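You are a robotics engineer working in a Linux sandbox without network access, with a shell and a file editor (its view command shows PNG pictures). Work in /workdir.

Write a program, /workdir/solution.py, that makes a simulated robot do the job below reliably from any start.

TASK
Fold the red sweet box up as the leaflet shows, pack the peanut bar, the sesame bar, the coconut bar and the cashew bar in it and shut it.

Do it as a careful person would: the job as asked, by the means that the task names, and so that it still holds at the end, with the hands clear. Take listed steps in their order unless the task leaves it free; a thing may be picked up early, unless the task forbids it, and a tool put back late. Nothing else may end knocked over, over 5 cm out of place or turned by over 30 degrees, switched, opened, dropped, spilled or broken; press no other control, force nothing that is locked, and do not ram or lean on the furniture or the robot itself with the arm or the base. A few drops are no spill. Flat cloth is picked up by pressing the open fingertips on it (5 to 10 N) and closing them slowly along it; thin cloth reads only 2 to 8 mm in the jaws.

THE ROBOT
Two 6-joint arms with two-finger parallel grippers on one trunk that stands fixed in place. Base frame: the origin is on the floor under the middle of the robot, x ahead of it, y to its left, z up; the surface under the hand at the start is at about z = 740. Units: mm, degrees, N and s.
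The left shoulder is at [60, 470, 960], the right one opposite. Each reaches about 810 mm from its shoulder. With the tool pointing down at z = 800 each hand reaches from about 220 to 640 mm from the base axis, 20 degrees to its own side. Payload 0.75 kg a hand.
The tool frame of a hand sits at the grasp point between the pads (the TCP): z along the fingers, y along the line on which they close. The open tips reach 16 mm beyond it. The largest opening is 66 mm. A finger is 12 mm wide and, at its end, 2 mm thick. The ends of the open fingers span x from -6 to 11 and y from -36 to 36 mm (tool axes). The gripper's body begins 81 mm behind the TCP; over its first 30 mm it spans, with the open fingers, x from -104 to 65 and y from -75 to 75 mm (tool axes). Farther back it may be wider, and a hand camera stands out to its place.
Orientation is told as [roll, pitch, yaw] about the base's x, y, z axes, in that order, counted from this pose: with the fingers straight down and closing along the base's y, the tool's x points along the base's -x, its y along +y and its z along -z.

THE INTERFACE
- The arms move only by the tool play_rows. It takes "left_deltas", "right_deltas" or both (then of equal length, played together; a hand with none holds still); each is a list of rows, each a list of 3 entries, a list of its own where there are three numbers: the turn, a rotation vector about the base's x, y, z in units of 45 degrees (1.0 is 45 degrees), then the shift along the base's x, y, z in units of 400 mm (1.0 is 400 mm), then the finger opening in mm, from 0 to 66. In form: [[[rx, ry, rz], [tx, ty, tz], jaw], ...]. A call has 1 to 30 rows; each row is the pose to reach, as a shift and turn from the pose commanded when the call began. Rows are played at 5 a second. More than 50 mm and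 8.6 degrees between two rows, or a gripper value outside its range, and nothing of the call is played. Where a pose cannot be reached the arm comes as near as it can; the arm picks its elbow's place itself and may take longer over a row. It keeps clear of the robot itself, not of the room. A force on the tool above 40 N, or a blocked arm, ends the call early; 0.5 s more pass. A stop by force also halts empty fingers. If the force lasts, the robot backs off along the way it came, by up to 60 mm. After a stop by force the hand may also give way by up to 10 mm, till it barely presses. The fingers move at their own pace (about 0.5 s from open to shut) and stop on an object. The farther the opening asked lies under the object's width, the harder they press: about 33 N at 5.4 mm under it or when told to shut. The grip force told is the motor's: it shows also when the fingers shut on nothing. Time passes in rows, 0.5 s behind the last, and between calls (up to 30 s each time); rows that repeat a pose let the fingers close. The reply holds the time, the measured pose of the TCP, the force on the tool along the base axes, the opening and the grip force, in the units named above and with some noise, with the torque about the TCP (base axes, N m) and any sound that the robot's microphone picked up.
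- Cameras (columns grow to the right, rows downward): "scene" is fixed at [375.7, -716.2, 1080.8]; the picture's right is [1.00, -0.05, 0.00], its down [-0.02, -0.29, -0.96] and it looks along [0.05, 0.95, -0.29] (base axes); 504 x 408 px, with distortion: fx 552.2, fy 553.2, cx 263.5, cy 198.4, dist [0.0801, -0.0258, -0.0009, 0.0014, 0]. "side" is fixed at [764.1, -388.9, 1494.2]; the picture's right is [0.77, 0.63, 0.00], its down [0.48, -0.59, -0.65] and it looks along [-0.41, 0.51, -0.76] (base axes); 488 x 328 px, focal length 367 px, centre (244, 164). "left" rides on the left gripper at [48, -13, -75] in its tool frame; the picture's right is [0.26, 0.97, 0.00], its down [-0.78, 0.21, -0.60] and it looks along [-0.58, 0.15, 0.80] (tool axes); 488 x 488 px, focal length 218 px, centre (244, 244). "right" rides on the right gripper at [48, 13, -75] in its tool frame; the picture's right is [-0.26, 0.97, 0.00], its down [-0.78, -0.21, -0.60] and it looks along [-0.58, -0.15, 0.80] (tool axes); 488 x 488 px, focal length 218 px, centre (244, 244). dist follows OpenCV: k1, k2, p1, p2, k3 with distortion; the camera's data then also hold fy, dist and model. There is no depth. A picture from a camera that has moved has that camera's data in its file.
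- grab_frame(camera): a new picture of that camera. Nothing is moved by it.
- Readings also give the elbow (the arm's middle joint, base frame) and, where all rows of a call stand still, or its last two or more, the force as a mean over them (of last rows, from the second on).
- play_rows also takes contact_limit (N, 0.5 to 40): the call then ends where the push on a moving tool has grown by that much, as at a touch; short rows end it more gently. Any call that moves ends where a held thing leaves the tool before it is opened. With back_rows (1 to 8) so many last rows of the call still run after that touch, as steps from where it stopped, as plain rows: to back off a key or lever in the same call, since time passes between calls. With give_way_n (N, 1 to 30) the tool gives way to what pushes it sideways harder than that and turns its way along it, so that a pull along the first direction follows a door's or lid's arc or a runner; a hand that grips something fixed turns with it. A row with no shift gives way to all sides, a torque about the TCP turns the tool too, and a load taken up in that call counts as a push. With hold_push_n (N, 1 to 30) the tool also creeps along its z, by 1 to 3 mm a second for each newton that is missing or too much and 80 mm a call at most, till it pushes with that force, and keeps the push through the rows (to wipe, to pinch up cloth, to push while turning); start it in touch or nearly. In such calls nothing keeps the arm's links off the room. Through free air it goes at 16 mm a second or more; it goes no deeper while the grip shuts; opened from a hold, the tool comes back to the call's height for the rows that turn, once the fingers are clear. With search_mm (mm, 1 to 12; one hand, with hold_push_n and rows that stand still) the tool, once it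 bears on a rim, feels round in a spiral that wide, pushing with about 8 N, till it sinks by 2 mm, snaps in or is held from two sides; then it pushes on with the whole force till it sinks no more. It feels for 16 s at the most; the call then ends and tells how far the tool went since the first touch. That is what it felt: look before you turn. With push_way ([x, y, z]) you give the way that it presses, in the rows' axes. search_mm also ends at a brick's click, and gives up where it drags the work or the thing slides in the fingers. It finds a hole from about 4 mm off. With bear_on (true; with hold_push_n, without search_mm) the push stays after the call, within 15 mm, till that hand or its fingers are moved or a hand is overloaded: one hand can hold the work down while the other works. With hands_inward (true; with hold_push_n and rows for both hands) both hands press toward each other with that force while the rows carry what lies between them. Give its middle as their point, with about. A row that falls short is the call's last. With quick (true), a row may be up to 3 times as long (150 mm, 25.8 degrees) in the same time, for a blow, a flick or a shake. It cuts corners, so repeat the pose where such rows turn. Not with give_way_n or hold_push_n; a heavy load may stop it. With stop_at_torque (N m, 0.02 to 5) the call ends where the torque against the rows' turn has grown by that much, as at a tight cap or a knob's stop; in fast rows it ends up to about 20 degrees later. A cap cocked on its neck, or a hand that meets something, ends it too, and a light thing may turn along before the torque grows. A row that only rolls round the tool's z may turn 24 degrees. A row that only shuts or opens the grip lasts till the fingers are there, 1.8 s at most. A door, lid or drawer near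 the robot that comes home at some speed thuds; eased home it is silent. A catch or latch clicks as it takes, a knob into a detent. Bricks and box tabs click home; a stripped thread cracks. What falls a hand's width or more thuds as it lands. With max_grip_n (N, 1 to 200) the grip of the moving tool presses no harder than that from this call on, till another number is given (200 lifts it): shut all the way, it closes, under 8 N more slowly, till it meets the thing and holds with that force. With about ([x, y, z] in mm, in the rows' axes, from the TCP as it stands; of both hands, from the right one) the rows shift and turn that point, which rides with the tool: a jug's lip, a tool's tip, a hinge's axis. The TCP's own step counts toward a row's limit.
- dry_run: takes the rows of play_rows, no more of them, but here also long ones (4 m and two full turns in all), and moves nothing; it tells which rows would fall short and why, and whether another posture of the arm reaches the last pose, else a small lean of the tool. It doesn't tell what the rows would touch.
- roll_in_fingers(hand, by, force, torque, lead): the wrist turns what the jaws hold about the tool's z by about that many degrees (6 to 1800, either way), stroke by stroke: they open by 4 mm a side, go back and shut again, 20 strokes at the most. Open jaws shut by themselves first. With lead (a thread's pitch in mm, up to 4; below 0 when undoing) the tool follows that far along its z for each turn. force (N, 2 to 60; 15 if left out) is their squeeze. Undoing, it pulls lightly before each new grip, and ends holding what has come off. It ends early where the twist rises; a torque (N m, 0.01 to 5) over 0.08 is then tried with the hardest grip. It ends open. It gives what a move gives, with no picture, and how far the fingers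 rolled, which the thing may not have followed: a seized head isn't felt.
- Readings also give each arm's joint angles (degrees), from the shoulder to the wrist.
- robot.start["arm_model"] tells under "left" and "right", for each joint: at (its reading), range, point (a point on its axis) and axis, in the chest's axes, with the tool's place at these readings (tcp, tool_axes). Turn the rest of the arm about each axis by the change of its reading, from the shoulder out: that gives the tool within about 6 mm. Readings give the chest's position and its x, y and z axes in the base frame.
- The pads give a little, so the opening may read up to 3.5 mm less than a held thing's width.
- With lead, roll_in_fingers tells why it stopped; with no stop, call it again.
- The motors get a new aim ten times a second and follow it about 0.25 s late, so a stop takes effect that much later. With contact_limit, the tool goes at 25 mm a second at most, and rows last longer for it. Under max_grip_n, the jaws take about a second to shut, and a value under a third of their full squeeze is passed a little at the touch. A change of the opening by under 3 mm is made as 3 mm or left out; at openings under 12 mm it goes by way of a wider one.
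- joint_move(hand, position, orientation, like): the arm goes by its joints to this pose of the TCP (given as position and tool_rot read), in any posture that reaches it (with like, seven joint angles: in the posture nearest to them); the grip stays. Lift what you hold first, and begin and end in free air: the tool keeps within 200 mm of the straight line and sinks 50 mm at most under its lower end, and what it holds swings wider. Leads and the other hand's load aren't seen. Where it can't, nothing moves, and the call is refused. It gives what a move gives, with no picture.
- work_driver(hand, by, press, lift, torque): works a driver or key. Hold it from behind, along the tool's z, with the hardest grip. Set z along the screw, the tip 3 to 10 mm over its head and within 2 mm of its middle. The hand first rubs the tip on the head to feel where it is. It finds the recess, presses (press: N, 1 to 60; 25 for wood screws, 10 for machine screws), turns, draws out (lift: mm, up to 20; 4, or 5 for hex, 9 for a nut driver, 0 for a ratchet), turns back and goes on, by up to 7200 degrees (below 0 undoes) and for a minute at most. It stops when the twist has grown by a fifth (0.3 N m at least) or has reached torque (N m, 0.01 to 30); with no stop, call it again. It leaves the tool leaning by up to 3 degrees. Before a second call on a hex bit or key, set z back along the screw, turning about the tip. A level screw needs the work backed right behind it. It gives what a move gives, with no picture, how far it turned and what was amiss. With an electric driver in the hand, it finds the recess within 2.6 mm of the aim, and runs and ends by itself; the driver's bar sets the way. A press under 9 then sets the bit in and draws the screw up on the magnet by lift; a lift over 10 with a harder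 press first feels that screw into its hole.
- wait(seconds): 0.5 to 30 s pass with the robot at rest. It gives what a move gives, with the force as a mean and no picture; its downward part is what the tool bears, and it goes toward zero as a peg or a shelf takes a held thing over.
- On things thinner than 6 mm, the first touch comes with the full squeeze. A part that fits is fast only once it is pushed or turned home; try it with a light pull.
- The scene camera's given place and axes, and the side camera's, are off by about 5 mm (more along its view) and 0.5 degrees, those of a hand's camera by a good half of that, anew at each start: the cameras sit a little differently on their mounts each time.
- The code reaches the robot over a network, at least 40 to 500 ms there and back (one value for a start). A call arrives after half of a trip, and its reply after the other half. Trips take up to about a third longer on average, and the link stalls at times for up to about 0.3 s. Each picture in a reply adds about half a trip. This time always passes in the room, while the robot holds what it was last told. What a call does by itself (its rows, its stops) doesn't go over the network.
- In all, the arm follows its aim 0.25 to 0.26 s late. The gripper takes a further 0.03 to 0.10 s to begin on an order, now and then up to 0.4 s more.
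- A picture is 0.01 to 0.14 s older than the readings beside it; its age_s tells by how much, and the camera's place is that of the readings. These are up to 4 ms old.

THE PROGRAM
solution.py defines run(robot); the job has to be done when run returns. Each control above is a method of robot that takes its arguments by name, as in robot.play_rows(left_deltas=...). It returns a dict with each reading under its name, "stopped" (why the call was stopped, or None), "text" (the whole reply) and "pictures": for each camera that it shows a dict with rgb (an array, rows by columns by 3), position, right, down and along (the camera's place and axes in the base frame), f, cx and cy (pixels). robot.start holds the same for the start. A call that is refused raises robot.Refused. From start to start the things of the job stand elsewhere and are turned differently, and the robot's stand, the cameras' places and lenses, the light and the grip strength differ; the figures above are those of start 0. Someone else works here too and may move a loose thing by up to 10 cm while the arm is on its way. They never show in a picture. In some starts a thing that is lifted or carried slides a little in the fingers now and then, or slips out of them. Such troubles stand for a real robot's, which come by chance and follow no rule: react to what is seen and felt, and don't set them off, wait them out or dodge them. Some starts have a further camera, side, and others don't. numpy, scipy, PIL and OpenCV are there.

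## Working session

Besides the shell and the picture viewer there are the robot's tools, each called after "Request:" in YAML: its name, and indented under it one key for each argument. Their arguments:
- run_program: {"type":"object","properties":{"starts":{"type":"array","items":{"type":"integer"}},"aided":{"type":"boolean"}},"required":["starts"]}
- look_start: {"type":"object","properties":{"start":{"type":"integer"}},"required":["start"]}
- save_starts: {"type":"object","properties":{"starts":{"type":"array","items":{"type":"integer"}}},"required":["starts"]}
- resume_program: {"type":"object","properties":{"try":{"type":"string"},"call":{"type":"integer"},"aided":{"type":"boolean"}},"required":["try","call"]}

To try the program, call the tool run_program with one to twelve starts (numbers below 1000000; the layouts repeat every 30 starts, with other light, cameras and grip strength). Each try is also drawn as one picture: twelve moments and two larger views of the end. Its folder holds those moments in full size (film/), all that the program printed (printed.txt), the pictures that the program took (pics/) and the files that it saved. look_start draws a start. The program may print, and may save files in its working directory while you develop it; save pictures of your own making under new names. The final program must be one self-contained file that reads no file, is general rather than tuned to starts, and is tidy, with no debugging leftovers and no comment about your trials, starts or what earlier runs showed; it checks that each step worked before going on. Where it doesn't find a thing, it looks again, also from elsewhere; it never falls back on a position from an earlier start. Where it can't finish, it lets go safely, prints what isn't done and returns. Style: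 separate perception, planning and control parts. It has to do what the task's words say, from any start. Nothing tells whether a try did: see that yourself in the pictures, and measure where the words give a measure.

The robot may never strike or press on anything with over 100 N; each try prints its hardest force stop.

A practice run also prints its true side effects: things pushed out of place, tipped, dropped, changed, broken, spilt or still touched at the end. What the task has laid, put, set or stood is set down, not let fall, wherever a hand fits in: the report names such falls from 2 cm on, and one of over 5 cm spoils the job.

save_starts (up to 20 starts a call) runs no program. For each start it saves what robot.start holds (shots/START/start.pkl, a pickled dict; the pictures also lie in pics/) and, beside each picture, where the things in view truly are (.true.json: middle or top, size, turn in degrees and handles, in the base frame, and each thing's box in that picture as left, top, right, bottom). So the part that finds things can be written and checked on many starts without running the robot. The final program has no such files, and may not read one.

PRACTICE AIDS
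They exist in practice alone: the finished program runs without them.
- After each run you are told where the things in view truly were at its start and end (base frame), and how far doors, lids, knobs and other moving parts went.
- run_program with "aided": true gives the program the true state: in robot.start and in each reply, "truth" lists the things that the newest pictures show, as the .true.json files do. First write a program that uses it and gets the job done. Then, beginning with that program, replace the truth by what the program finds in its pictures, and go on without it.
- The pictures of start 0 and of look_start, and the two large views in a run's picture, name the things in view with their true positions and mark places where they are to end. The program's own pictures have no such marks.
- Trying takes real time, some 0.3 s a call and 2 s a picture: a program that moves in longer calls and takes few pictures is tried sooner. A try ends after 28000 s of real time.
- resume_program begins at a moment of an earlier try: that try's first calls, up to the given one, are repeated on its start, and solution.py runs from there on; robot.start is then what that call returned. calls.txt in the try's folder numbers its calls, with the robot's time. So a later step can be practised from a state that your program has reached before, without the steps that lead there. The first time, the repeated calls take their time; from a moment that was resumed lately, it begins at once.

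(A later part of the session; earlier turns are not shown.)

```bash
cd /workdir; wc -l src/*.py dev/dbg.py dev/fake.py dev/util.py; cat build.sh; cat src/00_head.py src/10_models.py
```

```text
   79 src/00_head.py
  247 src/10_models.py
  450 src/20_perception.py
  235 src/30_control.py
  112 src/40_planning.py
  165 src/50_skills.py
   99 dev/dbg.py
   27 dev/fake.py
   40 dev/util.py
 1454 total
#!/bin/bash
# build.sh experiment.py [checkpoint]
cd /workdir
{ cat src/[0-8]*.py dev/dbg.py; if [ -n "$2" ]; then python3 -c "import base64;print('import base64\nCK=base64.b64decode(%r)'%base64.b64encode(open('$2','rb').read()))"; else echo "CK=None"; fi; cat $1; cat <<'F'
def run(robot):
    rig=restore(robot,CK) if CK else Rig(Spy(robot))
    try: experiment(rig)
    except Exception: log(traceback.format_exc())
F
} > solution.py; python3 -m py_compile solution.py
"""Fold the red sweet box as the leaflet shows, pack the four bars in it and shut it.

Parts: models (box, hand, arm), perception, control, planning, the job.
Units: mm, degrees, N.  Box axes: u towards the lid, v to the left, w up.
"""
import cv2
import numpy as np
from scipy.ndimage import map_coordinates
from scipy.optimize import minimize
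from scipy.spatial import cKDTree
from scipy.spatial.transform import Rotation

HANDS = ("left", "right")
SIGN = {"left": 1, "right": -1}
OTHER = {"left": "right", "right": "left"}
TABLE = 740.0
UP = np.array([0.0, 0.0, 1.0])
DOWNWARD = np.diag([-1.0, 1.0, -1.0])
DEG = np.pi / 180


class Trouble(Exception):
    """A step did not work and cannot be mended."""


def vec(*values):
    return np.array(values, float)


def unit(v):
    return np.asarray(v, float) / np.linalg.norm(v)


def turn(rotvec):
    """Rotation matrix of a rotation vector given in degrees."""
    return cv2.Rodrigues(np.asarray(rotvec, float) * DEG)[0]


def turn_of(R):
    """Rotation vector, in degrees, of a rotation matrix."""
    return Rotation.from_matrix(R).as_rotvec(degrees=True)


def attitude(roll, pitch, yaw):
    return turn((0, 0, yaw)) @ turn((0, pitch, 0)) @ turn((roll, 0, 0)) @ DOWNWARD


def leaning(tilt, toward, yaw=0.0):
    """Axes of a hand that points down at this yaw and then leans its wrist towards a compass angle."""
    return turn(tilt * vec(-sind(toward), cosd(toward), 0)) @ attitude(0, 0, yaw)


def squared_up(M):
    u, _, v = np.linalg.svd(np.asarray(M, float))
    return u @ v


def skew(v):
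    return np.array([[0, -v[2], v[1]], [v[2], 0, -v[0]], [-v[1], v[0], 0]])


def wrap(angle, period=360.0):
    return (angle + period / 2) % period - period / 2


def lattice(xs, ys, z):
    """Points over all pairs of these x and y, as an array of rows by columns by 3."""
    x, y = np.meshgrid(xs, ys)
    return np.stack([x, y, np.full(x.shape, float(z))], -1)


def cosd(a):
    return np.cos(a * DEG)


def sind(a):
    return np.sin(a * DEG)


# ======================================================================== models

CARD = 3.0


def blank_panels():
    """name -> (parent, point on the crease, crease axis, outline), all as the blank lies flat."""
    def strip(u0, u1, v0, v1=None):
        return [(u0, -v0), (u1, -(v1 or v0)), (u1, v1 or v0), (u0, v0)]

    panels = {
        "base": (None, (0, 0), (1, 0), strip(-62.6, 62.6, 101.5)),
        "front": ("base", (-62.6, 0), (0, 1), strip(-103.7, -62.6, 101.5)),
        "top": ("front", (-103.7, 0), (0, 1), strip(-110.4, -103.7, 98.8)),
        "inner": ("top", (-110.4, 0), (0, 1), strip(-148.5, -110.4, 96, 98.8)),
        "back": ("base", (62.6, 0), (0, -1), strip(62.6, 103.4, 101.5)),
        "lid": ("back", (103.4, 0), (0, -1), strip(103.4, 218.9, 97.1)),
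        "flap": ("lid", (218.9, 0), (0, -1), strip(218.9, 251.2, 93, 81)),
    }
    for hand, s in SIGN.items():
        def mirrored(*points):
            return [(u, s * v) for u, v in points][::s]

        panels[hand + " side"] = ("base", (0, s * 101.5), (s, 0), mirrored(
            (-59.2, 101.5), (59.2, 101.5), (59.2, 142.7), (-59.2, 142.7)))
        panels[hand + " front ear"] = (hand + " side", (-59.2, 0), (0, 1), mirrored(
            (-112.4, 104), (-59.2, 104), (-59.2, 141.2), (-92, 141.2), (-112.4, 131)))
        panels[hand + " back ear"] = (hand + " side", (59.2, 0), (0, -1), mirrored(
            (59.2, 104), (107.6, 104), (107.6, 131), (88, 141.2), (59.2, 141.2)))
        panels[hand + " wing"] = ("lid", (0, s * 97.1), (s, 0), mirrored(
            (109.5, 97.1), (211, 97.1), (199, 130.2), (147, 130.2), (132, 123.5), (119, 112.5)))
    return panels


PANELS = blank_panels()
INDEX = {name: i for i, name in enumerate(PANELS)}
OUTLINES = [np.array(panel[3], float) for panel in PANELS.values()]


def carried_by():
    """[i, j] tells whether folding crease j moves panel i."""
    table = np.zeros((len(PANELS), len(PANELS)), bool)
    for name, i in INDEX.items():
        while name != "base":
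            table[i, INDEX[name]] = True
            name = PANELS[name][0]
    return table


def rim_samples(step=4.0):
    """Rows of (panel, u, v, du, dv) along all outlines."""
    rows = []
    for i, outline in enumerate(OUTLINES):
        for a, b in zip(outline, np.roll(outline, -1, 0)):
            n = max(1, int(np.linalg.norm(b - a) / step))
            rows += [(i, *(a + (b - a) * (k + 0.5) / n), *unit(b - a)) for k in range(n)]
    return np.array(rows)


def half_spaces(outline):
    edge = np.roll(outline, -1, 0) - outline
    sides = np.c_[edge[:, 1], -edge[:, 0], np.zeros(len(edge))] / np.linalg.norm(edge, axis=1)[:, None]
    return np.vstack([sides, UP, -UP]), np.r_[(sides[:, :2] * outline).sum(1), CARD, 0]


CARRIED_BY = carried_by()
RIM = rim_samples()
RIM_PANEL = RIM[:, 0].astype(int)
SOLIDS = [half_spaces(outline) for outline in OUTLINES]
CUT = np.array([sum((normals[:-2] @ vec(u + dv, v - du, 0) < offsets[:-2]).all() for normals, offsets in SOLIDS) == 0
                for _, u, v, du, dv in RIM])


class Box:
    """The box in one state: x, y, z, two tilts and yaw of its base, then the crease angles."""

    def __init__(self, state):
        self.state = np.array(state, float)
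        self.p = self.state[:3]
        self.yaw = self.state[5]
        self.R = turn((*self.state[3:5], 0)) @ turn((0, 0, self.yaw))
        axes, origins, pivots, hinges = [], [], [], []
        for i, (parent, crease, axis, _) in enumerate(PANELS.values()):
            R, t = (axes[INDEX[parent]], origins[INDEX[parent]]) if parent else (self.R, self.p)
            crease, axis = vec(*crease, CARD / 2), vec(*axis, 0)
            fold = turn(axis * (self.state[5 + i] if parent else 0))
            pivots.append(R @ crease + t)
            hinges.append(R @ axis)
            axes.append(R @ fold)
            origins.append(t + R @ (crease - fold @ crease))
        self.axes, self.origins = np.array(axes), np.array(origins)
        self.pivots, self.hinges = np.array(pivots), np.array(hinges)

    def __getitem__(self, name):
        return self.state[5 + INDEX[name]]

    @property
    def curl(self):
        """The angle from the front wall to the inner wall, 180 when it is doubled."""
        return self["top"] + self["inner"]

    def folded(self, angles):
        state = self.state.copy()
        for name, angle in angles.items():
            state[5 + INDEX[name]] = angle
        return Box(state)

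    def moved(self, x, y, yaw):
        return Box(np.r_[x, y, self.state[2:5], yaw, self.state[6:]])

    def at(self, u, v, w=0.0, panel="base"):
        """Where a point given on the flat blank is now; w is 0 on the outer face."""
        return self.axes[INDEX[panel]] @ vec(u, v, w) + self.origins[INDEX[panel]]

    def local(self, points):
        return (points - self.p) @ self.R

    def rim(self, w=CARD / 2):
        """Points along the outlines of all panels."""
        flat = np.c_[RIM[:, 1:3], np.full(len(RIM), w)]
        return np.einsum("nij,nj->ni", self.axes[RIM_PANEL], flat) + self.origins[RIM_PANEL]

    def off(self, other):
        """How far any point of this box lies from the same point of the other."""
        return np.linalg.norm(self.rim() - other.rim(), axis=1).max()

    def distances(self, points):
        """For each panel, roughly how near the nearest of these points comes to it."""
        return vec(*[((points - t) @ R @ normals.T - offsets).max(1).min()
                     for R, t, (normals, offsets) in zip(self.axes, self.origins, SOLIDS)])

    def first_hit(self, eye, rays):
        """For rays eye + t * ray: the panel met first (or -1) and its t."""
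        nearest, panel = np.full(len(rays), np.inf), np.full(len(rays), -1)
        for i, (normals, offsets) in enumerate(SOLIDS):
            slope = rays @ self.axes[i] @ normals.T
            slope[np.abs(slope) < 1e-9] = 1e-9
            t = (offsets - normals @ ((eye - self.origins[i]) @ self.axes[i])) / slope
            enter, leave = np.where(slope < 0, t, -np.inf).max(1), np.where(slope > 0, t, np.inf).min(1)
            hit = (enter < leave) & (enter > 0) & (enter < nearest)
            nearest[hit], panel[hit] = enter[hit], i
        return panel, nearest


FLAT = Box(np.r_[0, 0, TABLE, np.zeros(2 + len(PANELS))])
BLANK_AREA = sum(cv2.contourArea(np.float32(outline)) for outline in OUTLINES)

TIP_X, TIP_Z = 2.8, 15.6
TIP = vec(TIP_X, 0, TIP_Z)


def shell(*sections, step=9.0):
    """Points on a solid given by its cross-sections (z, x from, x to, y from, y to)."""
    def spaced(a, b, length):
        return np.linspace(a, b, 2 + int(length / step))

    points = []
    for a, b in zip(sections, sections[1:]):
        for z, x0, x1, y0, y1 in spaced(a, b, abs(b[0] - a[0])):
            points += [(x, y, z) for x in spaced(x0, x1, x1 - x0) for y in spaced(y0, y1, y1 - y0)
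                       if x in (x0, x1) or y in (y0, y1) or z in (sections[0][0], sections[-1][0])]
    return np.array(points)


FINGER = shell((TIP_Z, -2.3, 7.9, 0, 2.4), (-25, -21, 19, 3.3, 19), (-48, -31, 28, 5, 25), (-81, -24, 20, 6, 27), step=5)
GRIPPER = np.vstack([shell((z0, *section), (z1, *section), step=12) for z0, z1, *section in (
    (-77, -105, -33, 22, -75, 75), (-72, -97, 22, 65, -28, 28), (-98, -140, -105, -38, -25, 25),
    (-105, -225, -40, 28, -36, 36))])
BALL = np.array([unit(p) for p in shell((-1, -1, 1, -1, 1), (1, -1, 1, -1, 1), step=0.6)])
STAND_FRONT, STAND_TOP, LEAFLET_FOOT = 178.0, 833.0, 598.0

HUES = {"peanut bar": (25, 13), "sesame bar": (271, 25), "coconut bar": (130, 22), "cashew bar": (219, 22)}
BAR, LABEL = vec(82, 34, 17), vec(60, 28)
BAR_SHELL = shell(*((z, -BAR[0] / 2, BAR[0] / 2, -BAR[1] / 2, BAR[1] / 2) for z in (0, BAR[2])), step=6)


class Bar:
    """A bar lying flat: the middle of its underside, and the direction of its length."""

    def __init__(self, x, y, z, yaw):
        self.p, self.yaw, self.R = vec(x, y, z), yaw, turn((0, 0, yaw))

    def outline(self):
        return BAR_SHELL @ self.R.T + self.p

    def off(self, other):
        return np.linalg.norm(self.p - other.p) + BAR[0] / 2 * abs(sind(self.yaw - other.yaw))


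def hand_points(jaw):
    """Points all over a hand with this opening, in its tool frame."""
    finger = FINGER + vec(0, jaw / 2, 0)
    return np.vstack([finger, finger * vec(1, -1, 1), GRIPPER])


def camera_mount(hand):
    """Nominal place and axes (right, down, along as columns) of a hand's camera in its tool frame."""
    s = SIGN[hand]
    axes = [[s * 0.2555, 0.9668, 0], [-0.7755, s * 0.205, -0.597], [-0.5773, s * 0.1523, 0.8022]]
    return vec(48.2, -s * 13.1, -74.4), squared_up(np.transpose(axes))


class Chain:
    """Kinematics of one arm by its readings, from the robot's own description."""

    def __init__(self, model, chest, chest_axes):
        used = [0, 1, 3, 4, 5, 6]
        R = squared_up(np.transpose(chest_axes))
        self.at = np.array(model["at"])[used]
        self.limits = np.array(model["range"])[used].T
        self.points = np.array(model["point"])[used] @ R.T + chest
        self.axes = np.array([unit(R @ model["axis"][j]) for j in used])
        self.tcp = R @ model["tcp"] + chest
        self.tool = R @ squared_up(np.transpose(model["tool_axes"]))

    def frames(self, q):
        R, t, points, axes = np.eye(3), np.zeros(3), [], []
        for angle, point, axis in zip(q - self.at, self.points, self.axes):
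            points.append(R @ point + t)
            axes.append(R @ axis)
            step = turn(axis * angle)
            t = t + R @ (point - step @ point)
            R = R @ step
        return R @ self.tcp + t, R @ self.tool, np.array(points), np.array(axes)

    def pose(self, q):
        return self.frames(q)[:2]

    def jacobian(self, q, point=None):
        """mm and degrees of a point riding on the tool, for each degree of each joint."""
        p, _, points, axes = self.frames(q)
        return np.vstack([np.cross(axes, (p if point is None else point) - points).T * DEG, axes.T])

    def solve(self, p, R, q):
        """Joint angles near q for this pose, and by how much they miss it."""
        weight = vec(1, 1, 1, 3, 3, 3)
        for _ in range(40):
            p1, R1, points, axes = self.frames(q)
            miss = np.r_[p - p1, cv2.Rodrigues(R @ R1.T)[0].ravel() / DEG] * weight
            if np.abs(miss).max() < 0.02:
                break
            J = np.vstack([np.cross(axes, p1 - points).T * DEG, axes.T]) * weight[:, None]
            step = np.linalg.solve(J.T @ J + 0.003 * np.eye(6), J.T @ miss)
            q = np.clip(q + step * min(1, 18 / np.abs(step).max()), *self.limits)
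        return q, np.linalg.norm(miss)
```

```bash
cd /workdir; cat src/20_perception.py
```

```text
# ==================================================================== perception

class View:
    """One picture with its camera.  eye and R are moved to their best estimates by World."""

    def __init__(self, name, picture):
        self.name, self.rgb = name, picture["rgb"]
        self.eye = self.told_eye = np.array(picture["position"], float)
        self.R = self.told_R = squared_up(np.transpose([picture[k] for k in ("right", "down", "along")]))
        self.focal = vec(picture["f"], picture.get("fy") or picture["f"])
        self.centre = vec(picture["cx"], picture["cy"]) - 0.5
        self.dist = picture.get("dist")
        self.q = self.gap = None
        self.image = cv2.GaussianBlur(self.rgb.astype(np.float32), (0, 0), 0.7)
        r, g, b = cv2.split(self.image)
        self.size = vec(r.shape[1], r.shape[0])
        self.light = np.maximum(r, np.maximum(g, b))
        self.redness = r - np.maximum(g, b)
        self.red = ((self.redness > 0.22 * r + 4) & (g - b < 0.5 * self.redness)).astype(np.float32)
        self.dark = 0.27 * np.percentile(self.light, 85)
        self.evidence = np.where(self.red > 0, 1, -1.0 * (self.light > self.dark)).astype(np.float32)
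        around = cv2.morphologyEx(np.maximum(self.redness, 0), cv2.MORPH_CLOSE, np.ones((9, 9), np.uint8))
        self.groove = np.clip((around - self.redness) / (around + 10), 0, 1) * (around > 15)

    def project(self, points):
        X = (points - self.eye) @ self.R
        depth = np.maximum(X[..., 2], 1e-3)
        x, y = X[..., 0] / depth, X[..., 1] / depth
        if self.dist is not None:
            k1, k2, p1, p2, k3 = self.dist
            r2 = np.minimum(x * x + y * y, 1)
            k = 1 + r2 * (k1 + r2 * (k2 + r2 * k3))
            x, y = x * k + 2 * p1 * x * y + p2 * (r2 + 2 * x * x), y * k + p1 * (r2 + 2 * y * y) + 2 * p2 * x * y
        return np.stack([x, y], -1) * self.focal + self.centre

    def rays(self, pixels):
        x = (np.asarray(pixels, float) - self.centre) / self.focal
        if self.dist is not None and x.size:
            x = cv2.undistortPoints(x.reshape(-1, 1, 2), np.eye(3), vec(*self.dist)).reshape(x.shape)
        return np.concatenate([x, np.ones(x.shape[:-1] + (1,))], -1) @ self.R.T

    def shows(self, points, pixels, border=3):
        ahead = (points - self.eye) @ self.R[:, 2] > 25
        return ahead & (pixels > border).all(-1) & (pixels < self.size - 1 - border).all(-1)

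    def read(self, image, points):
        """Values of an image where these points lie in it, and 0 for points out of the picture."""
        pixels = self.project(points)
        return sample(image, pixels) * self.shows(points, pixels)

    def colours(self):
        """Hue, saturation and brightness, all relative to the grey of the table."""
        points = lattice(np.arange(220, 600, 12), np.arange(-420, 420, 12), TABLE).reshape(-1, 3)
        rgb = np.transpose([self.read(channel, points) for channel in cv2.split(self.image)])
        grey = rgb[(rgb.max(1) > 1.3 * self.dark) & (rgb.min(1) > 0.7 * rgb.max(1))]
        grey = np.median(grey, 0) if len(grey) > 5 else np.full(3, self.dark / 0.27)
        return cv2.split(cv2.cvtColor(np.float32(self.image / grey), cv2.COLOR_RGB2HSV))

    def slope(self, points, normals):
        """Pixels along each picture normal for a shift of each point by 1 mm along x, y, z."""
        X, n = (points - self.eye) @ self.R, normals * self.focal
        return np.c_[n / X[:, 2:], -(n * X[:, :2]).sum(1) / X[:, 2] ** 2] @ self.R.T


def sample(image, pixels):
    return map_coordinates(image, [pixels[..., 1], pixels[..., 0]], order=1, mode="nearest")


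def across(view, points, tangents, inward):
    """Pixels of edge points, their picture normals pointing away from inward, and pixels per mm."""
    pixels = view.project(points)
    along = view.project(points + tangents) - pixels
    scale = np.linalg.norm(along, axis=1) + 1e-9
    normals = np.c_[along[:, 1], -along[:, 0]] / scale[:, None]
    normals *= -np.sign(((view.project(inward) - pixels) * normals).sum(1))[:, None]
    return pixels, normals, scale


def steepest_fall(profiles, allowed, steps, least):
    """Where each profile (at half-pixel steps) falls most, and whether it falls enough."""
    fall, steps = profiles[:, 4:-8] - profiles[:, 8:-4], steps[6:-6]
    score = np.where(allowed, fall, 0) * (1 - 0.3 * (steps / steps[-1]) ** 2)
    rows, j = np.arange(len(score)), score.argmax(1)
    found = (score[rows, j] > least) & (j > 0) & (j < len(steps) - 1)
    j = np.clip(j, 1, len(steps) - 2)
    a, b, c = fall[rows, j - 1], fall[rows, j], fall[rows, j + 1]
    return steps[j] + 0.25 * np.clip((a - c) / np.minimum(a - 2 * b + c, -1e-6), -2, 2), found


def search_lines(pixels, normals, reach):
    steps = np.arange(-reach - 3, reach + 3.01, 0.5)
    return steps, pixels[:, None] + normals[:, None] * steps[None, :, None]


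def in_sight(box, view, points):
    """Which of these points on the box the picture shows, unhidden by the box itself."""
    sight = points - view.eye
    unhidden = box.first_hit(view.eye, sight)[1] > 1 - 1.5 / np.linalg.norm(sight, axis=1)
    return unhidden & view.shows(points, view.project(points))


def rim_axes(box):
    """For each rim point: along the rim, into the inner face, and out of the panel."""
    axes = box.axes[RIM_PANEL]
    tangent, face = np.einsum("nij,nj->ni", axes[:, :, :2], RIM[:, 3:5]), axes[:, :, 2]
    return tangent, face, np.cross(tangent, face)


def outline_edges(box, view, reach):
    """Match the outline of the box against the red in the picture.

    Returns the panels, points, picture normals, matched pixels and weights of the matches.
    """
    outer, (tangent, face, outward) = box.rim(0), rim_axes(box)
    inner_seen = (((view.eye - outer) * face).sum(1) > CARD / 2)[:, None]
    near, far = outer + face * CARD * inner_seen, outer + face * CARD * ~inner_seen
    rim_seen = ((view.eye - outer) * outward).sum(1) > 0
    rim_lit = (rim_seen & (outward[:, 2] > np.where(inner_seen, face, -face)[:, 2] - 0.3))[:, None]
    points = np.where(rim_lit, far, near)
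    pixels, normals, scale = across(view, points, tangent, np.where(rim_lit, near, points - outward))
    dark_rim = np.where(rim_seen, np.abs(((view.project(far) - pixels) * normals).sum(1)), 0)[:, None]
    i = np.nonzero(in_sight(box, view, points) & (scale > 0.12))[0]
    for beyond in (1.0, 3.0):
        i = i[box.first_hit(view.eye, view.rays(pixels[i] + normals[i] * (dark_rim[i] + beyond)))[0] < 0]
    steps, lines = search_lines(pixels[i], normals[i], reach)
    red = sample(view.red, lines)
    behind = sample(view.light, lines[:, 12:] + (normals[i] * dark_rim[i])[:, None])
    allowed = (red[:, :-12] > 0.5) & (red[:, 12:] < 0.5) & (behind > view.dark)
    shift, found = steepest_fall(sample(view.redness, lines), allowed, steps, 6)
    i, shift = i[found], shift[found]
    return RIM_PANEL[i], points[i], normals[i], pixels[i] + normals[i] * shift[:, None], np.minimum(1, scale[i] * 4 / 3)


def cut_rims(box, view):
    """The rim points where the picture should show the card's cut, which is not red, with red on both sides."""
    points, (tangent, face, outward) = box.rim(), rim_axes(box)
    sight = view.eye - points
    distance = np.linalg.norm(sight, axis=1)
    width = CARD * (sight * outward).sum(1) / distance ** 2 * view.focal[0]
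    pixels, normals, scale = across(view, points, tangent, points + face)
    i = np.nonzero(CUT & (width > 0.8) & (width < 8) & (scale > 0.2) & (points[:, 2] > TABLE + 6))[0]
    i = i[in_sight(box, view, points[i])]
    for side in (-1, 1):
        i = i[box.first_hit(view.eye, view.rays(pixels[i] + side * normals[i] * (width[i, None] / 2 + 2)))[0] >= 0]
    return RIM_PANEL[i], points[i], normals[i], pixels[i], np.minimum(1, scale[i])


def rim_edges(box, view, reach):
    """Match cut rims that lie before other panels against the grooves in the red; returns as outline_edges does."""
    panel, points, normals, pixels, weight = cut_rims(box, view)
    steps, lines = search_lines(pixels, normals, reach)
    groove = sample(view.groove, lines)
    peak = (groove * (1 - 0.5 * (steps / steps[-1]) ** 2)).argmax(1)
    depth = groove[np.arange(len(peak)), peak]
    share = np.maximum(groove - 0.5 * depth[:, None], 0) * (np.abs(steps - steps[peak, None]) < 4)
    shift = share @ steps / (share.sum(1) + 1e-9)
    i = (depth > 0.25) & (np.abs(shift) < reach)
    return panel[i], points[i], normals[i], pixels[i] + normals[i] * shift[i, None], 0.5 * weight[i]


def finger_edges(view, p, R, reach):
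    """Match the ends of the open fingers against the dark shapes in their own camera's picture."""
    s, points, tangents, inward = SIGN[view.name], [], [], []
    for side, near_x, far_x in ((-s, 13.7, -3.2), (s, 12.9, -5.9)):
        corners = [vec(x, side * view.gap / 2, z) for x, z in ((near_x, 0), (7.9, TIP_Z), (-2.3, TIP_Z), (far_x, 0))]
        for a, b in zip(corners, corners[1:]):
            for t in np.linspace(0.2, 0.8, 7):
                points.append(a + (b - a) * t)
                tangents.append(unit(b - a))
                inward.append(vec(TIP_X, a[1], 5))
    points = np.array(points) @ R.T + p
    pixels, normals, _ = across(view, points, np.array(tangents) @ R.T, np.array(inward) @ R.T + p)
    steps, lines = search_lines(pixels, normals, reach)
    light = sample(view.light, lines)
    allowed = (light[:, :-12] < 1.3 * view.dark) & (light[:, 12:] > 1.7 * light[:, :-12])
    shift, found = steepest_fall(-light, allowed, steps, 12)
    return points[found], normals[found], (pixels + normals * shift[:, None])[found]


def find_blank(views):
    """x, y and yaw of the flat blank, by matching its shape to the red seen on the table; None if it is not seen."""
    cell = 5.0
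    table = lattice(np.arange(-100, 900, cell), np.arange(-700, 700, cell), TABLE + CARD)
    votes = np.float32(sum(view.read(view.evidence, table) * (0.5 if view.name in HANDS else 1) for view in views))
    half, best = 60, (0, None)
    for yaw in range(-180, 180, 3):
        shape = np.zeros((2 * half + 1, 2 * half + 1), np.uint8)
        for outline in OUTLINES:
            corners = outline @ turn((0, 0, yaw))[:2, :2].T / cell + half
            cv2.fillConvexPoly(shape, np.int32(corners * 16), 1, shift=4)
        pattern = 2.0 * shape - cv2.dilate(shape, np.ones((7, 7), np.uint8))
        pattern[cv2.erode(shape, np.ones((9, 9), np.uint8)) > 0] = 0.3
        score = cv2.filter2D(votes, -1, np.float32(pattern), borderType=cv2.BORDER_CONSTANT)
        k = np.unravel_index(score.argmax(), score.shape)
        if score[k] > best[0]:
            best = score[k], (*table[k][:2], yaw)
    return best[1] if best[1] and agreement(FLAT.moved(*best[1]), views) > 0.25 * BLANK_AREA else None


def agreement(box, views, rims=False):
    """The area of red, in square mm, that a box in this state explains, less the area where red is missing."""
    total, points = 0.0, box.rim()
    for view in views:
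        mask = np.zeros(view.red.shape, np.uint8)
        ahead = (points - view.eye) @ view.R[:, 2] > 25
        pixels = np.int32(view.project(points) * 4)
        for i in np.unique(RIM_PANEL[ahead]):
            cv2.fillConvexPoly(mask, cv2.convexHull(pixels[ahead & (RIM_PANEL == i)]), 1, shift=2)
        pixel = np.linalg.norm(view.eye - box.p) / view.focal[0]
        total += cv2.mean(view.evidence, mask)[0] * cv2.countNonZero(mask) * pixel ** 2
        if rims and view.name in HANDS:
            total += 50 * (sample(view.groove, cut_rims(box, view)[3]) - 0.15).sum()
    return total


def search_place(box, views):
    """Shift and turn the box, in ever smaller steps, for as long as it agrees better with the pictures."""
    best = agreement(box, views)
    for step in (32, 16, 8, 4):
        for _ in range(8):
            trials = [box.moved(*box.state[[0, 1, 5]] + step * way) for axis in np.diag([1, 1, 0.4]) for way in (axis, -axis)]
            scores = [agreement(trial, views) for trial in trials]
            if max(scores) < best + 40 * step:
                break
            box, best = trials[np.argmax(scores)], max(scores)
    return box


def search_angles(box, views, names):
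    """Try each of these creases all through its range, also against the next one, and keep what agrees best."""
    guess, slots = box.state, [5 + INDEX[name] for name in names]
    axis = dict(zip(names, np.eye(len(guess))[slots]))
    ways = list(axis.values()) + [axis[a] - axis[b] for a in names for b in names
                                  if CARRIED_BY[INDEX[b], INDEX[a]] and a != b]

    def worth(state):
        return agreement(Box(state), views, rims=True) - 100 * np.log1p(((state - guess) / 10) ** 2).sum()

    state = guess
    for steps in (np.arange(-96, 61, 6), np.arange(-9, 10, 3)):
        for way in ways:
            trials = [s for s in state + steps[:, None] * way if (s[slots] > -6).all() and (s[slots] < 115).all()]
            state = max(trials, key=worth, default=state)
    return Box(state)


def bar_pattern():
    """Points over a bar's top, with weights that favour colour round the label and none on it."""
    points = lattice(np.arange(-40, 40.1, 2), np.arange(-16, 16.1, 2), BAR[2]).reshape(-1, 3)
    label = np.linalg.norm(np.maximum(np.abs(points[:, :2]) - (LABEL / 2 - 6), 0), axis=1) < 6.5
    return points, np.where(label, -0.5 / label.sum(), 0.5 / (~label).sum())


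BAR_TOP, BAR_WEIGHTS = bar_pattern()


def tint(view, name):
    """1 where the picture has the colour of this bar, -1 where it has not, 0 where it is too dark to tell."""
    (hue, saturation, brightness), (wanted, leeway) = view.colours(), HUES[name]
    chroma = saturation * brightness / (brightness + 0.2)
    coloured = np.clip((chroma - 0.08) / 0.14, 0, 1) * (np.abs(wrap(hue - wanted)) < leeway)
    return cv2.GaussianBlur(np.where((view.light < view.dark) & (coloured < 0.5), 0, 2 * coloured - 1), (0, 0), 0.8)


def find_bar(views, name, near=None):
    """The bar of this name as these views show it, or None.  near is where it should be, which is tried first."""
    tints = [tint(view, name) for view in views]

    def matches(state):
        bar = Bar(*state)
        return vec(*[view.read(image, BAR_TOP @ bar.R.T + bar.p) @ BAR_WEIGHTS for view, image in zip(views, tints)])

    def refine(first):
        sharp = vec(*[min(2, view.focal[0] / np.linalg.norm(view.eye - first[:3])) ** 2 for view in views])
        state = minimize(lambda s: 2e-4 * (s[2] - first[2]) ** 2 - matches(s) @ sharp / sharp.max(), first,
                         method="Nelder-Mead", options={"initial_simplex": first + np.eye(5, 4) * vec(4, 4, 3, 6),
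                                                        "xatol": 0.2, "fatol": 0.002}).x
        return matches(state).max(), Bar(*state)

    def candidate(floor, cell=3.0):
        table = lattice(np.arange(150, 720, cell), np.arange(-650, 650, cell), floor + BAR[2])
        votes = np.float32(sum(np.maximum(view.read(image, table), 0) for view, image in zip(views, tints)))
        best = (-np.inf,)
        for yaw in range(0, 180, 12):
            pattern = np.zeros((33, 33), np.float32)
            column, row = np.int32(np.round((BAR_TOP @ turn((0, 0, yaw)).T)[:, :2] / cell) + 16).T
            np.add.at(pattern, (row, column), BAR_WEIGHTS)
            score = cv2.filter2D(votes, -1, pattern, borderType=cv2.BORDER_CONSTANT)
            k = np.unravel_index(score.argmax(), score.shape)
            best = max(best, (score[k], *table[k][:2], floor, yaw))
        return vec(*best[1:])

    found = [refine(np.r_[near.p, near.yaw])] if near else []
    for floor in (TABLE, TABLE + CARD + BAR[2]):
        if not found or max(match for match, _ in found) < 0.7:
            found.append(refine(candidate(floor)))
    match, bar = max(found, key=lambda pair: pair[0] + 0.1 * (pair is found[0]))
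    return bar if match > 0.4 else None


def bare_table(views, points):
    """Which of these points some view shows as bare table: grey, evenly lit and free of edges."""
    bare = np.zeros(points.shape[:-1], bool)
    for view in views:
        _, saturation, brightness = view.colours()
        rough = cv2.morphologyEx(brightness, cv2.MORPH_GRADIENT, np.ones((5, 5), np.uint8))
        grey = (saturation < 0.14) & (brightness > 0.55) & (brightness < 1.8) & (rough < 0.18 * brightness)
        bare |= view.read(np.float32(grey), points) > 0.9
    return bare


class World:
    """One Gaussian estimate of the arms' reading errors, the cameras' mounts and the box."""

    ARM_SPREAD = [1.2, 0.8, 0.8, 2.8, 1.8, 3.0] + [2.5] * 3 + [0.3] * 3 + [3.0] * 3 + [0.3] * 3
    PART = {"left": slice(0, 18), "right": slice(18, 36), "scene": slice(36, 42), "side": slice(42, 48),
            "box": slice(48, 53 + len(PANELS))}

    def __init__(self, chains):
        self.chains = chains
        fixed = [6.0] * 3 + [0.5] * 3
        spread = self.ARM_SPREAD * 2 + fixed * 2 + [20, 20, 0.1, 0.05, 0.05, 5] + [0.3] * (len(PANELS) - 1)
        self.x = np.zeros(len(spread))
        self.x[self.PART["box"].start + 2] = TABLE
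        self.cov = np.diag(np.square(spread))

    @property
    def box(self):
        return Box(self.x[self.PART["box"]])

    def slot(self, name):
        pose = {"x": 0, "y": 1, "z": 2, "roll": 3, "pitch": 4, "yaw": 5}
        return self.PART["box"].start + (pose[name] if name in pose else 5 + INDEX[name])

    def expect(self, name, value, spread):
        """Forget what was known of one number of the box and take this guess for it."""
        i = self.slot(name)
        self.cov[i, :] = self.cov[:, i] = 0
        self.cov[i, i] = spread ** 2
        self.x[i] = value

    def spread(self, name):
        return np.sqrt(self.cov[self.slot(name), self.slot(name)])

    def tool(self, hand, q):
        """True pose of the TCP at these joint readings."""
        x, shoulder = self.x[self.PART[hand]], self.chains[hand].points[1]
        p, R = self.chains[hand].pose(q + x[:6])
        stand = turn(x[9:12])
        return stand @ (p - shoulder) + shoulder + x[6:9], stand @ R

    def joints(self, hand, p, R, near):
        """Joint readings at which the TCP truly has this pose, and by how much they miss it."""
        x, shoulder = self.x[self.PART[hand]], self.chains[hand].points[1]
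        stand = turn(x[9:12]).T
        q, miss = self.chains[hand].solve(stand @ (p - x[6:9] - shoulder) + shoulder, stand @ R, near + x[:6])
        return q - x[:6], miss

    def place(self, view, jitter=np.zeros(6)):
        """Put the view's camera at its best estimate; returns how that depends on the unknowns."""
        part, D = self.PART[view.name], np.zeros((6, len(self.x)))
        x = self.x[part]
        if view.name in HANDS:
            p, R = self.tool(view.name, view.q)
            offset, axes = camera_mount(view.name)
            view.eye, view.R = p + R @ (offset + x[12:15]), R @ turn(x[15:18]) @ axes
            chain, zero = self.chains[view.name], np.zeros((3, 3))
            D[:, part] = np.hstack([chain.jacobian(view.q + x[:6], view.eye), np.block(
                [[np.eye(3), -skew(view.eye - chain.points[1]) * DEG, R, zero], [zero, np.eye(3), zero, R]])])
        else:
            view.eye, view.R = view.told_eye + x[:3], turn(x[3:]) @ view.told_R
            D[:, part] = np.eye(6)
        view.eye, view.R = view.eye + jitter[:3], turn(jitter[3:]) @ view.R
        return D

    def update(self, views, guesses):
        """Find the box anew in these views; guesses holds the likely angles of the creases that were worked on."""
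        known = self.box.folded(guesses)
        box = search_place(known, views)
        box = search_angles(box if box.off(known) > 14 else known, views, list(guesses))
        for name in PANELS:
            if name in guesses:
                self.expect(name, box[name], 7)
            elif name != "base" and abs(box[name]) > 5:
                self.cov[self.slot(name), self.slot(name)] += 1
        for name, value, spread in zip(("x", "y", "yaw"), box.state[[0, 1, 5]], (5, 5, 2)):
            self.expect(name, value, spread)
        return self.absorb(views, (14, 8, 5, 3, 3))

    def absorb(self, views, reaches=(8, 5, 3, 3), fingers=False, jitter=1.0):
        """Refine all unknowns by these views; returns the number of good edge matches."""
        n, prior = len(self.x), np.r_[self.x, np.zeros(6 * len(views))]
        stiffness = np.diag(np.r_[np.zeros(n), np.tile(1 / np.square(jitter * vec(.4, .4, .4, .1, .1, .1)), len(views))])
        stiffness[:n, :n] = np.linalg.inv(self.cov)
        state = prior.copy()
        for reach in reaches:
            noise, matches = max(0.7, reach / 5), [None] * len(views)
            for _ in range(4):
                box, normal, pull, good = self.box, stiffness.copy(), stiffness @ (prior - state), 0
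                for k, view in enumerate(views):
                    own = slice(n + 6 * k, n + 6 * k + 6)
                    D = self.place(view, state[own])
                    if matches[k] is None:
                        matches[k] = self._match(box, view, reach, fingers)
                    J, miss, weight = self._linearise(box, view, D, *matches[k], len(state), own)
                    weight = weight / (1 + (miss / noise) ** 2) / (3 * noise ** 2)
                    normal += J.T @ (J * weight[:, None])
                    pull += J.T @ (weight * miss)
                    good += int((np.abs(miss) < 1).sum())
                state += np.linalg.solve(normal, pull)
                self.x = state[:n].copy()
        self.cov = np.linalg.inv(normal)[:n, :n]
        return good

    def _match(self, box, view, reach, fingers):
        panel, points, normals, pixels, weight = map(
            np.concatenate, zip(outline_edges(box, view, reach), rim_edges(box, view, min(reach, 6))))
        flat = np.einsum("ni,nij->nj", points - box.origins[panel], box.axes[panel])
        own = None
        if fingers and view.name in HANDS and view.gap > 60:
            p, R = self._tool_of(view)
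            tips, tip_normals, tip_pixels = finger_edges(view, p, R, reach)
            own = (tips - p) @ R, tip_normals, tip_pixels
        return (panel, flat, normals, pixels, weight), own

    def _tool_of(self, view):
        x, (offset, axes) = self.x[self.PART[view.name]], camera_mount(view.name)
        R = view.R @ (turn(x[15:18]) @ axes).T
        return view.eye - R @ (offset + x[12:15]), R

    def _linearise(self, box, view, D, edges, tips, size, own):
        panel, flat, normals, pixels, weight = edges
        points = np.einsum("nij,nj->ni", box.axes[panel], flat) + box.origins[panel]
        G, J, first = view.slope(points, normals), np.zeros((len(panel), size)), self.PART["box"].start
        J[:, own] = -np.c_[G, np.cross(points - view.eye, G) * DEG]
        J[:, :len(self.x)] = J[:, own] @ D
        J[:, first:first + 6] = np.c_[G, np.cross(points - box.p, G) * DEG]
        swing = (np.cross(box.hinges, points[:, None] - box.pivots) * G[:, None]).sum(2) * DEG
        J[:, first + 6:len(self.x)] = (swing * CARRIED_BY[panel])[:, 1:]
        miss = ((pixels - view.project(points)) * normals).sum(1)
        if tips is not None:
            p, R = self._tool_of(view)
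            points, mount = tips[0] @ R.T + p, self.PART[view.name].start + 12
            G, K = view.slope(points, tips[1]), np.zeros((len(points), size))
            K[:, mount:mount + 6] = -np.c_[G @ R, np.cross(points - view.eye, G) @ R * DEG]
            J, weight = np.vstack([J, K]), np.r_[weight, np.ones(len(K))]
            miss = np.r_[miss, ((tips[2] - view.project(points)) * tips[1]).sum(1)]
        return J, miss, weight
```

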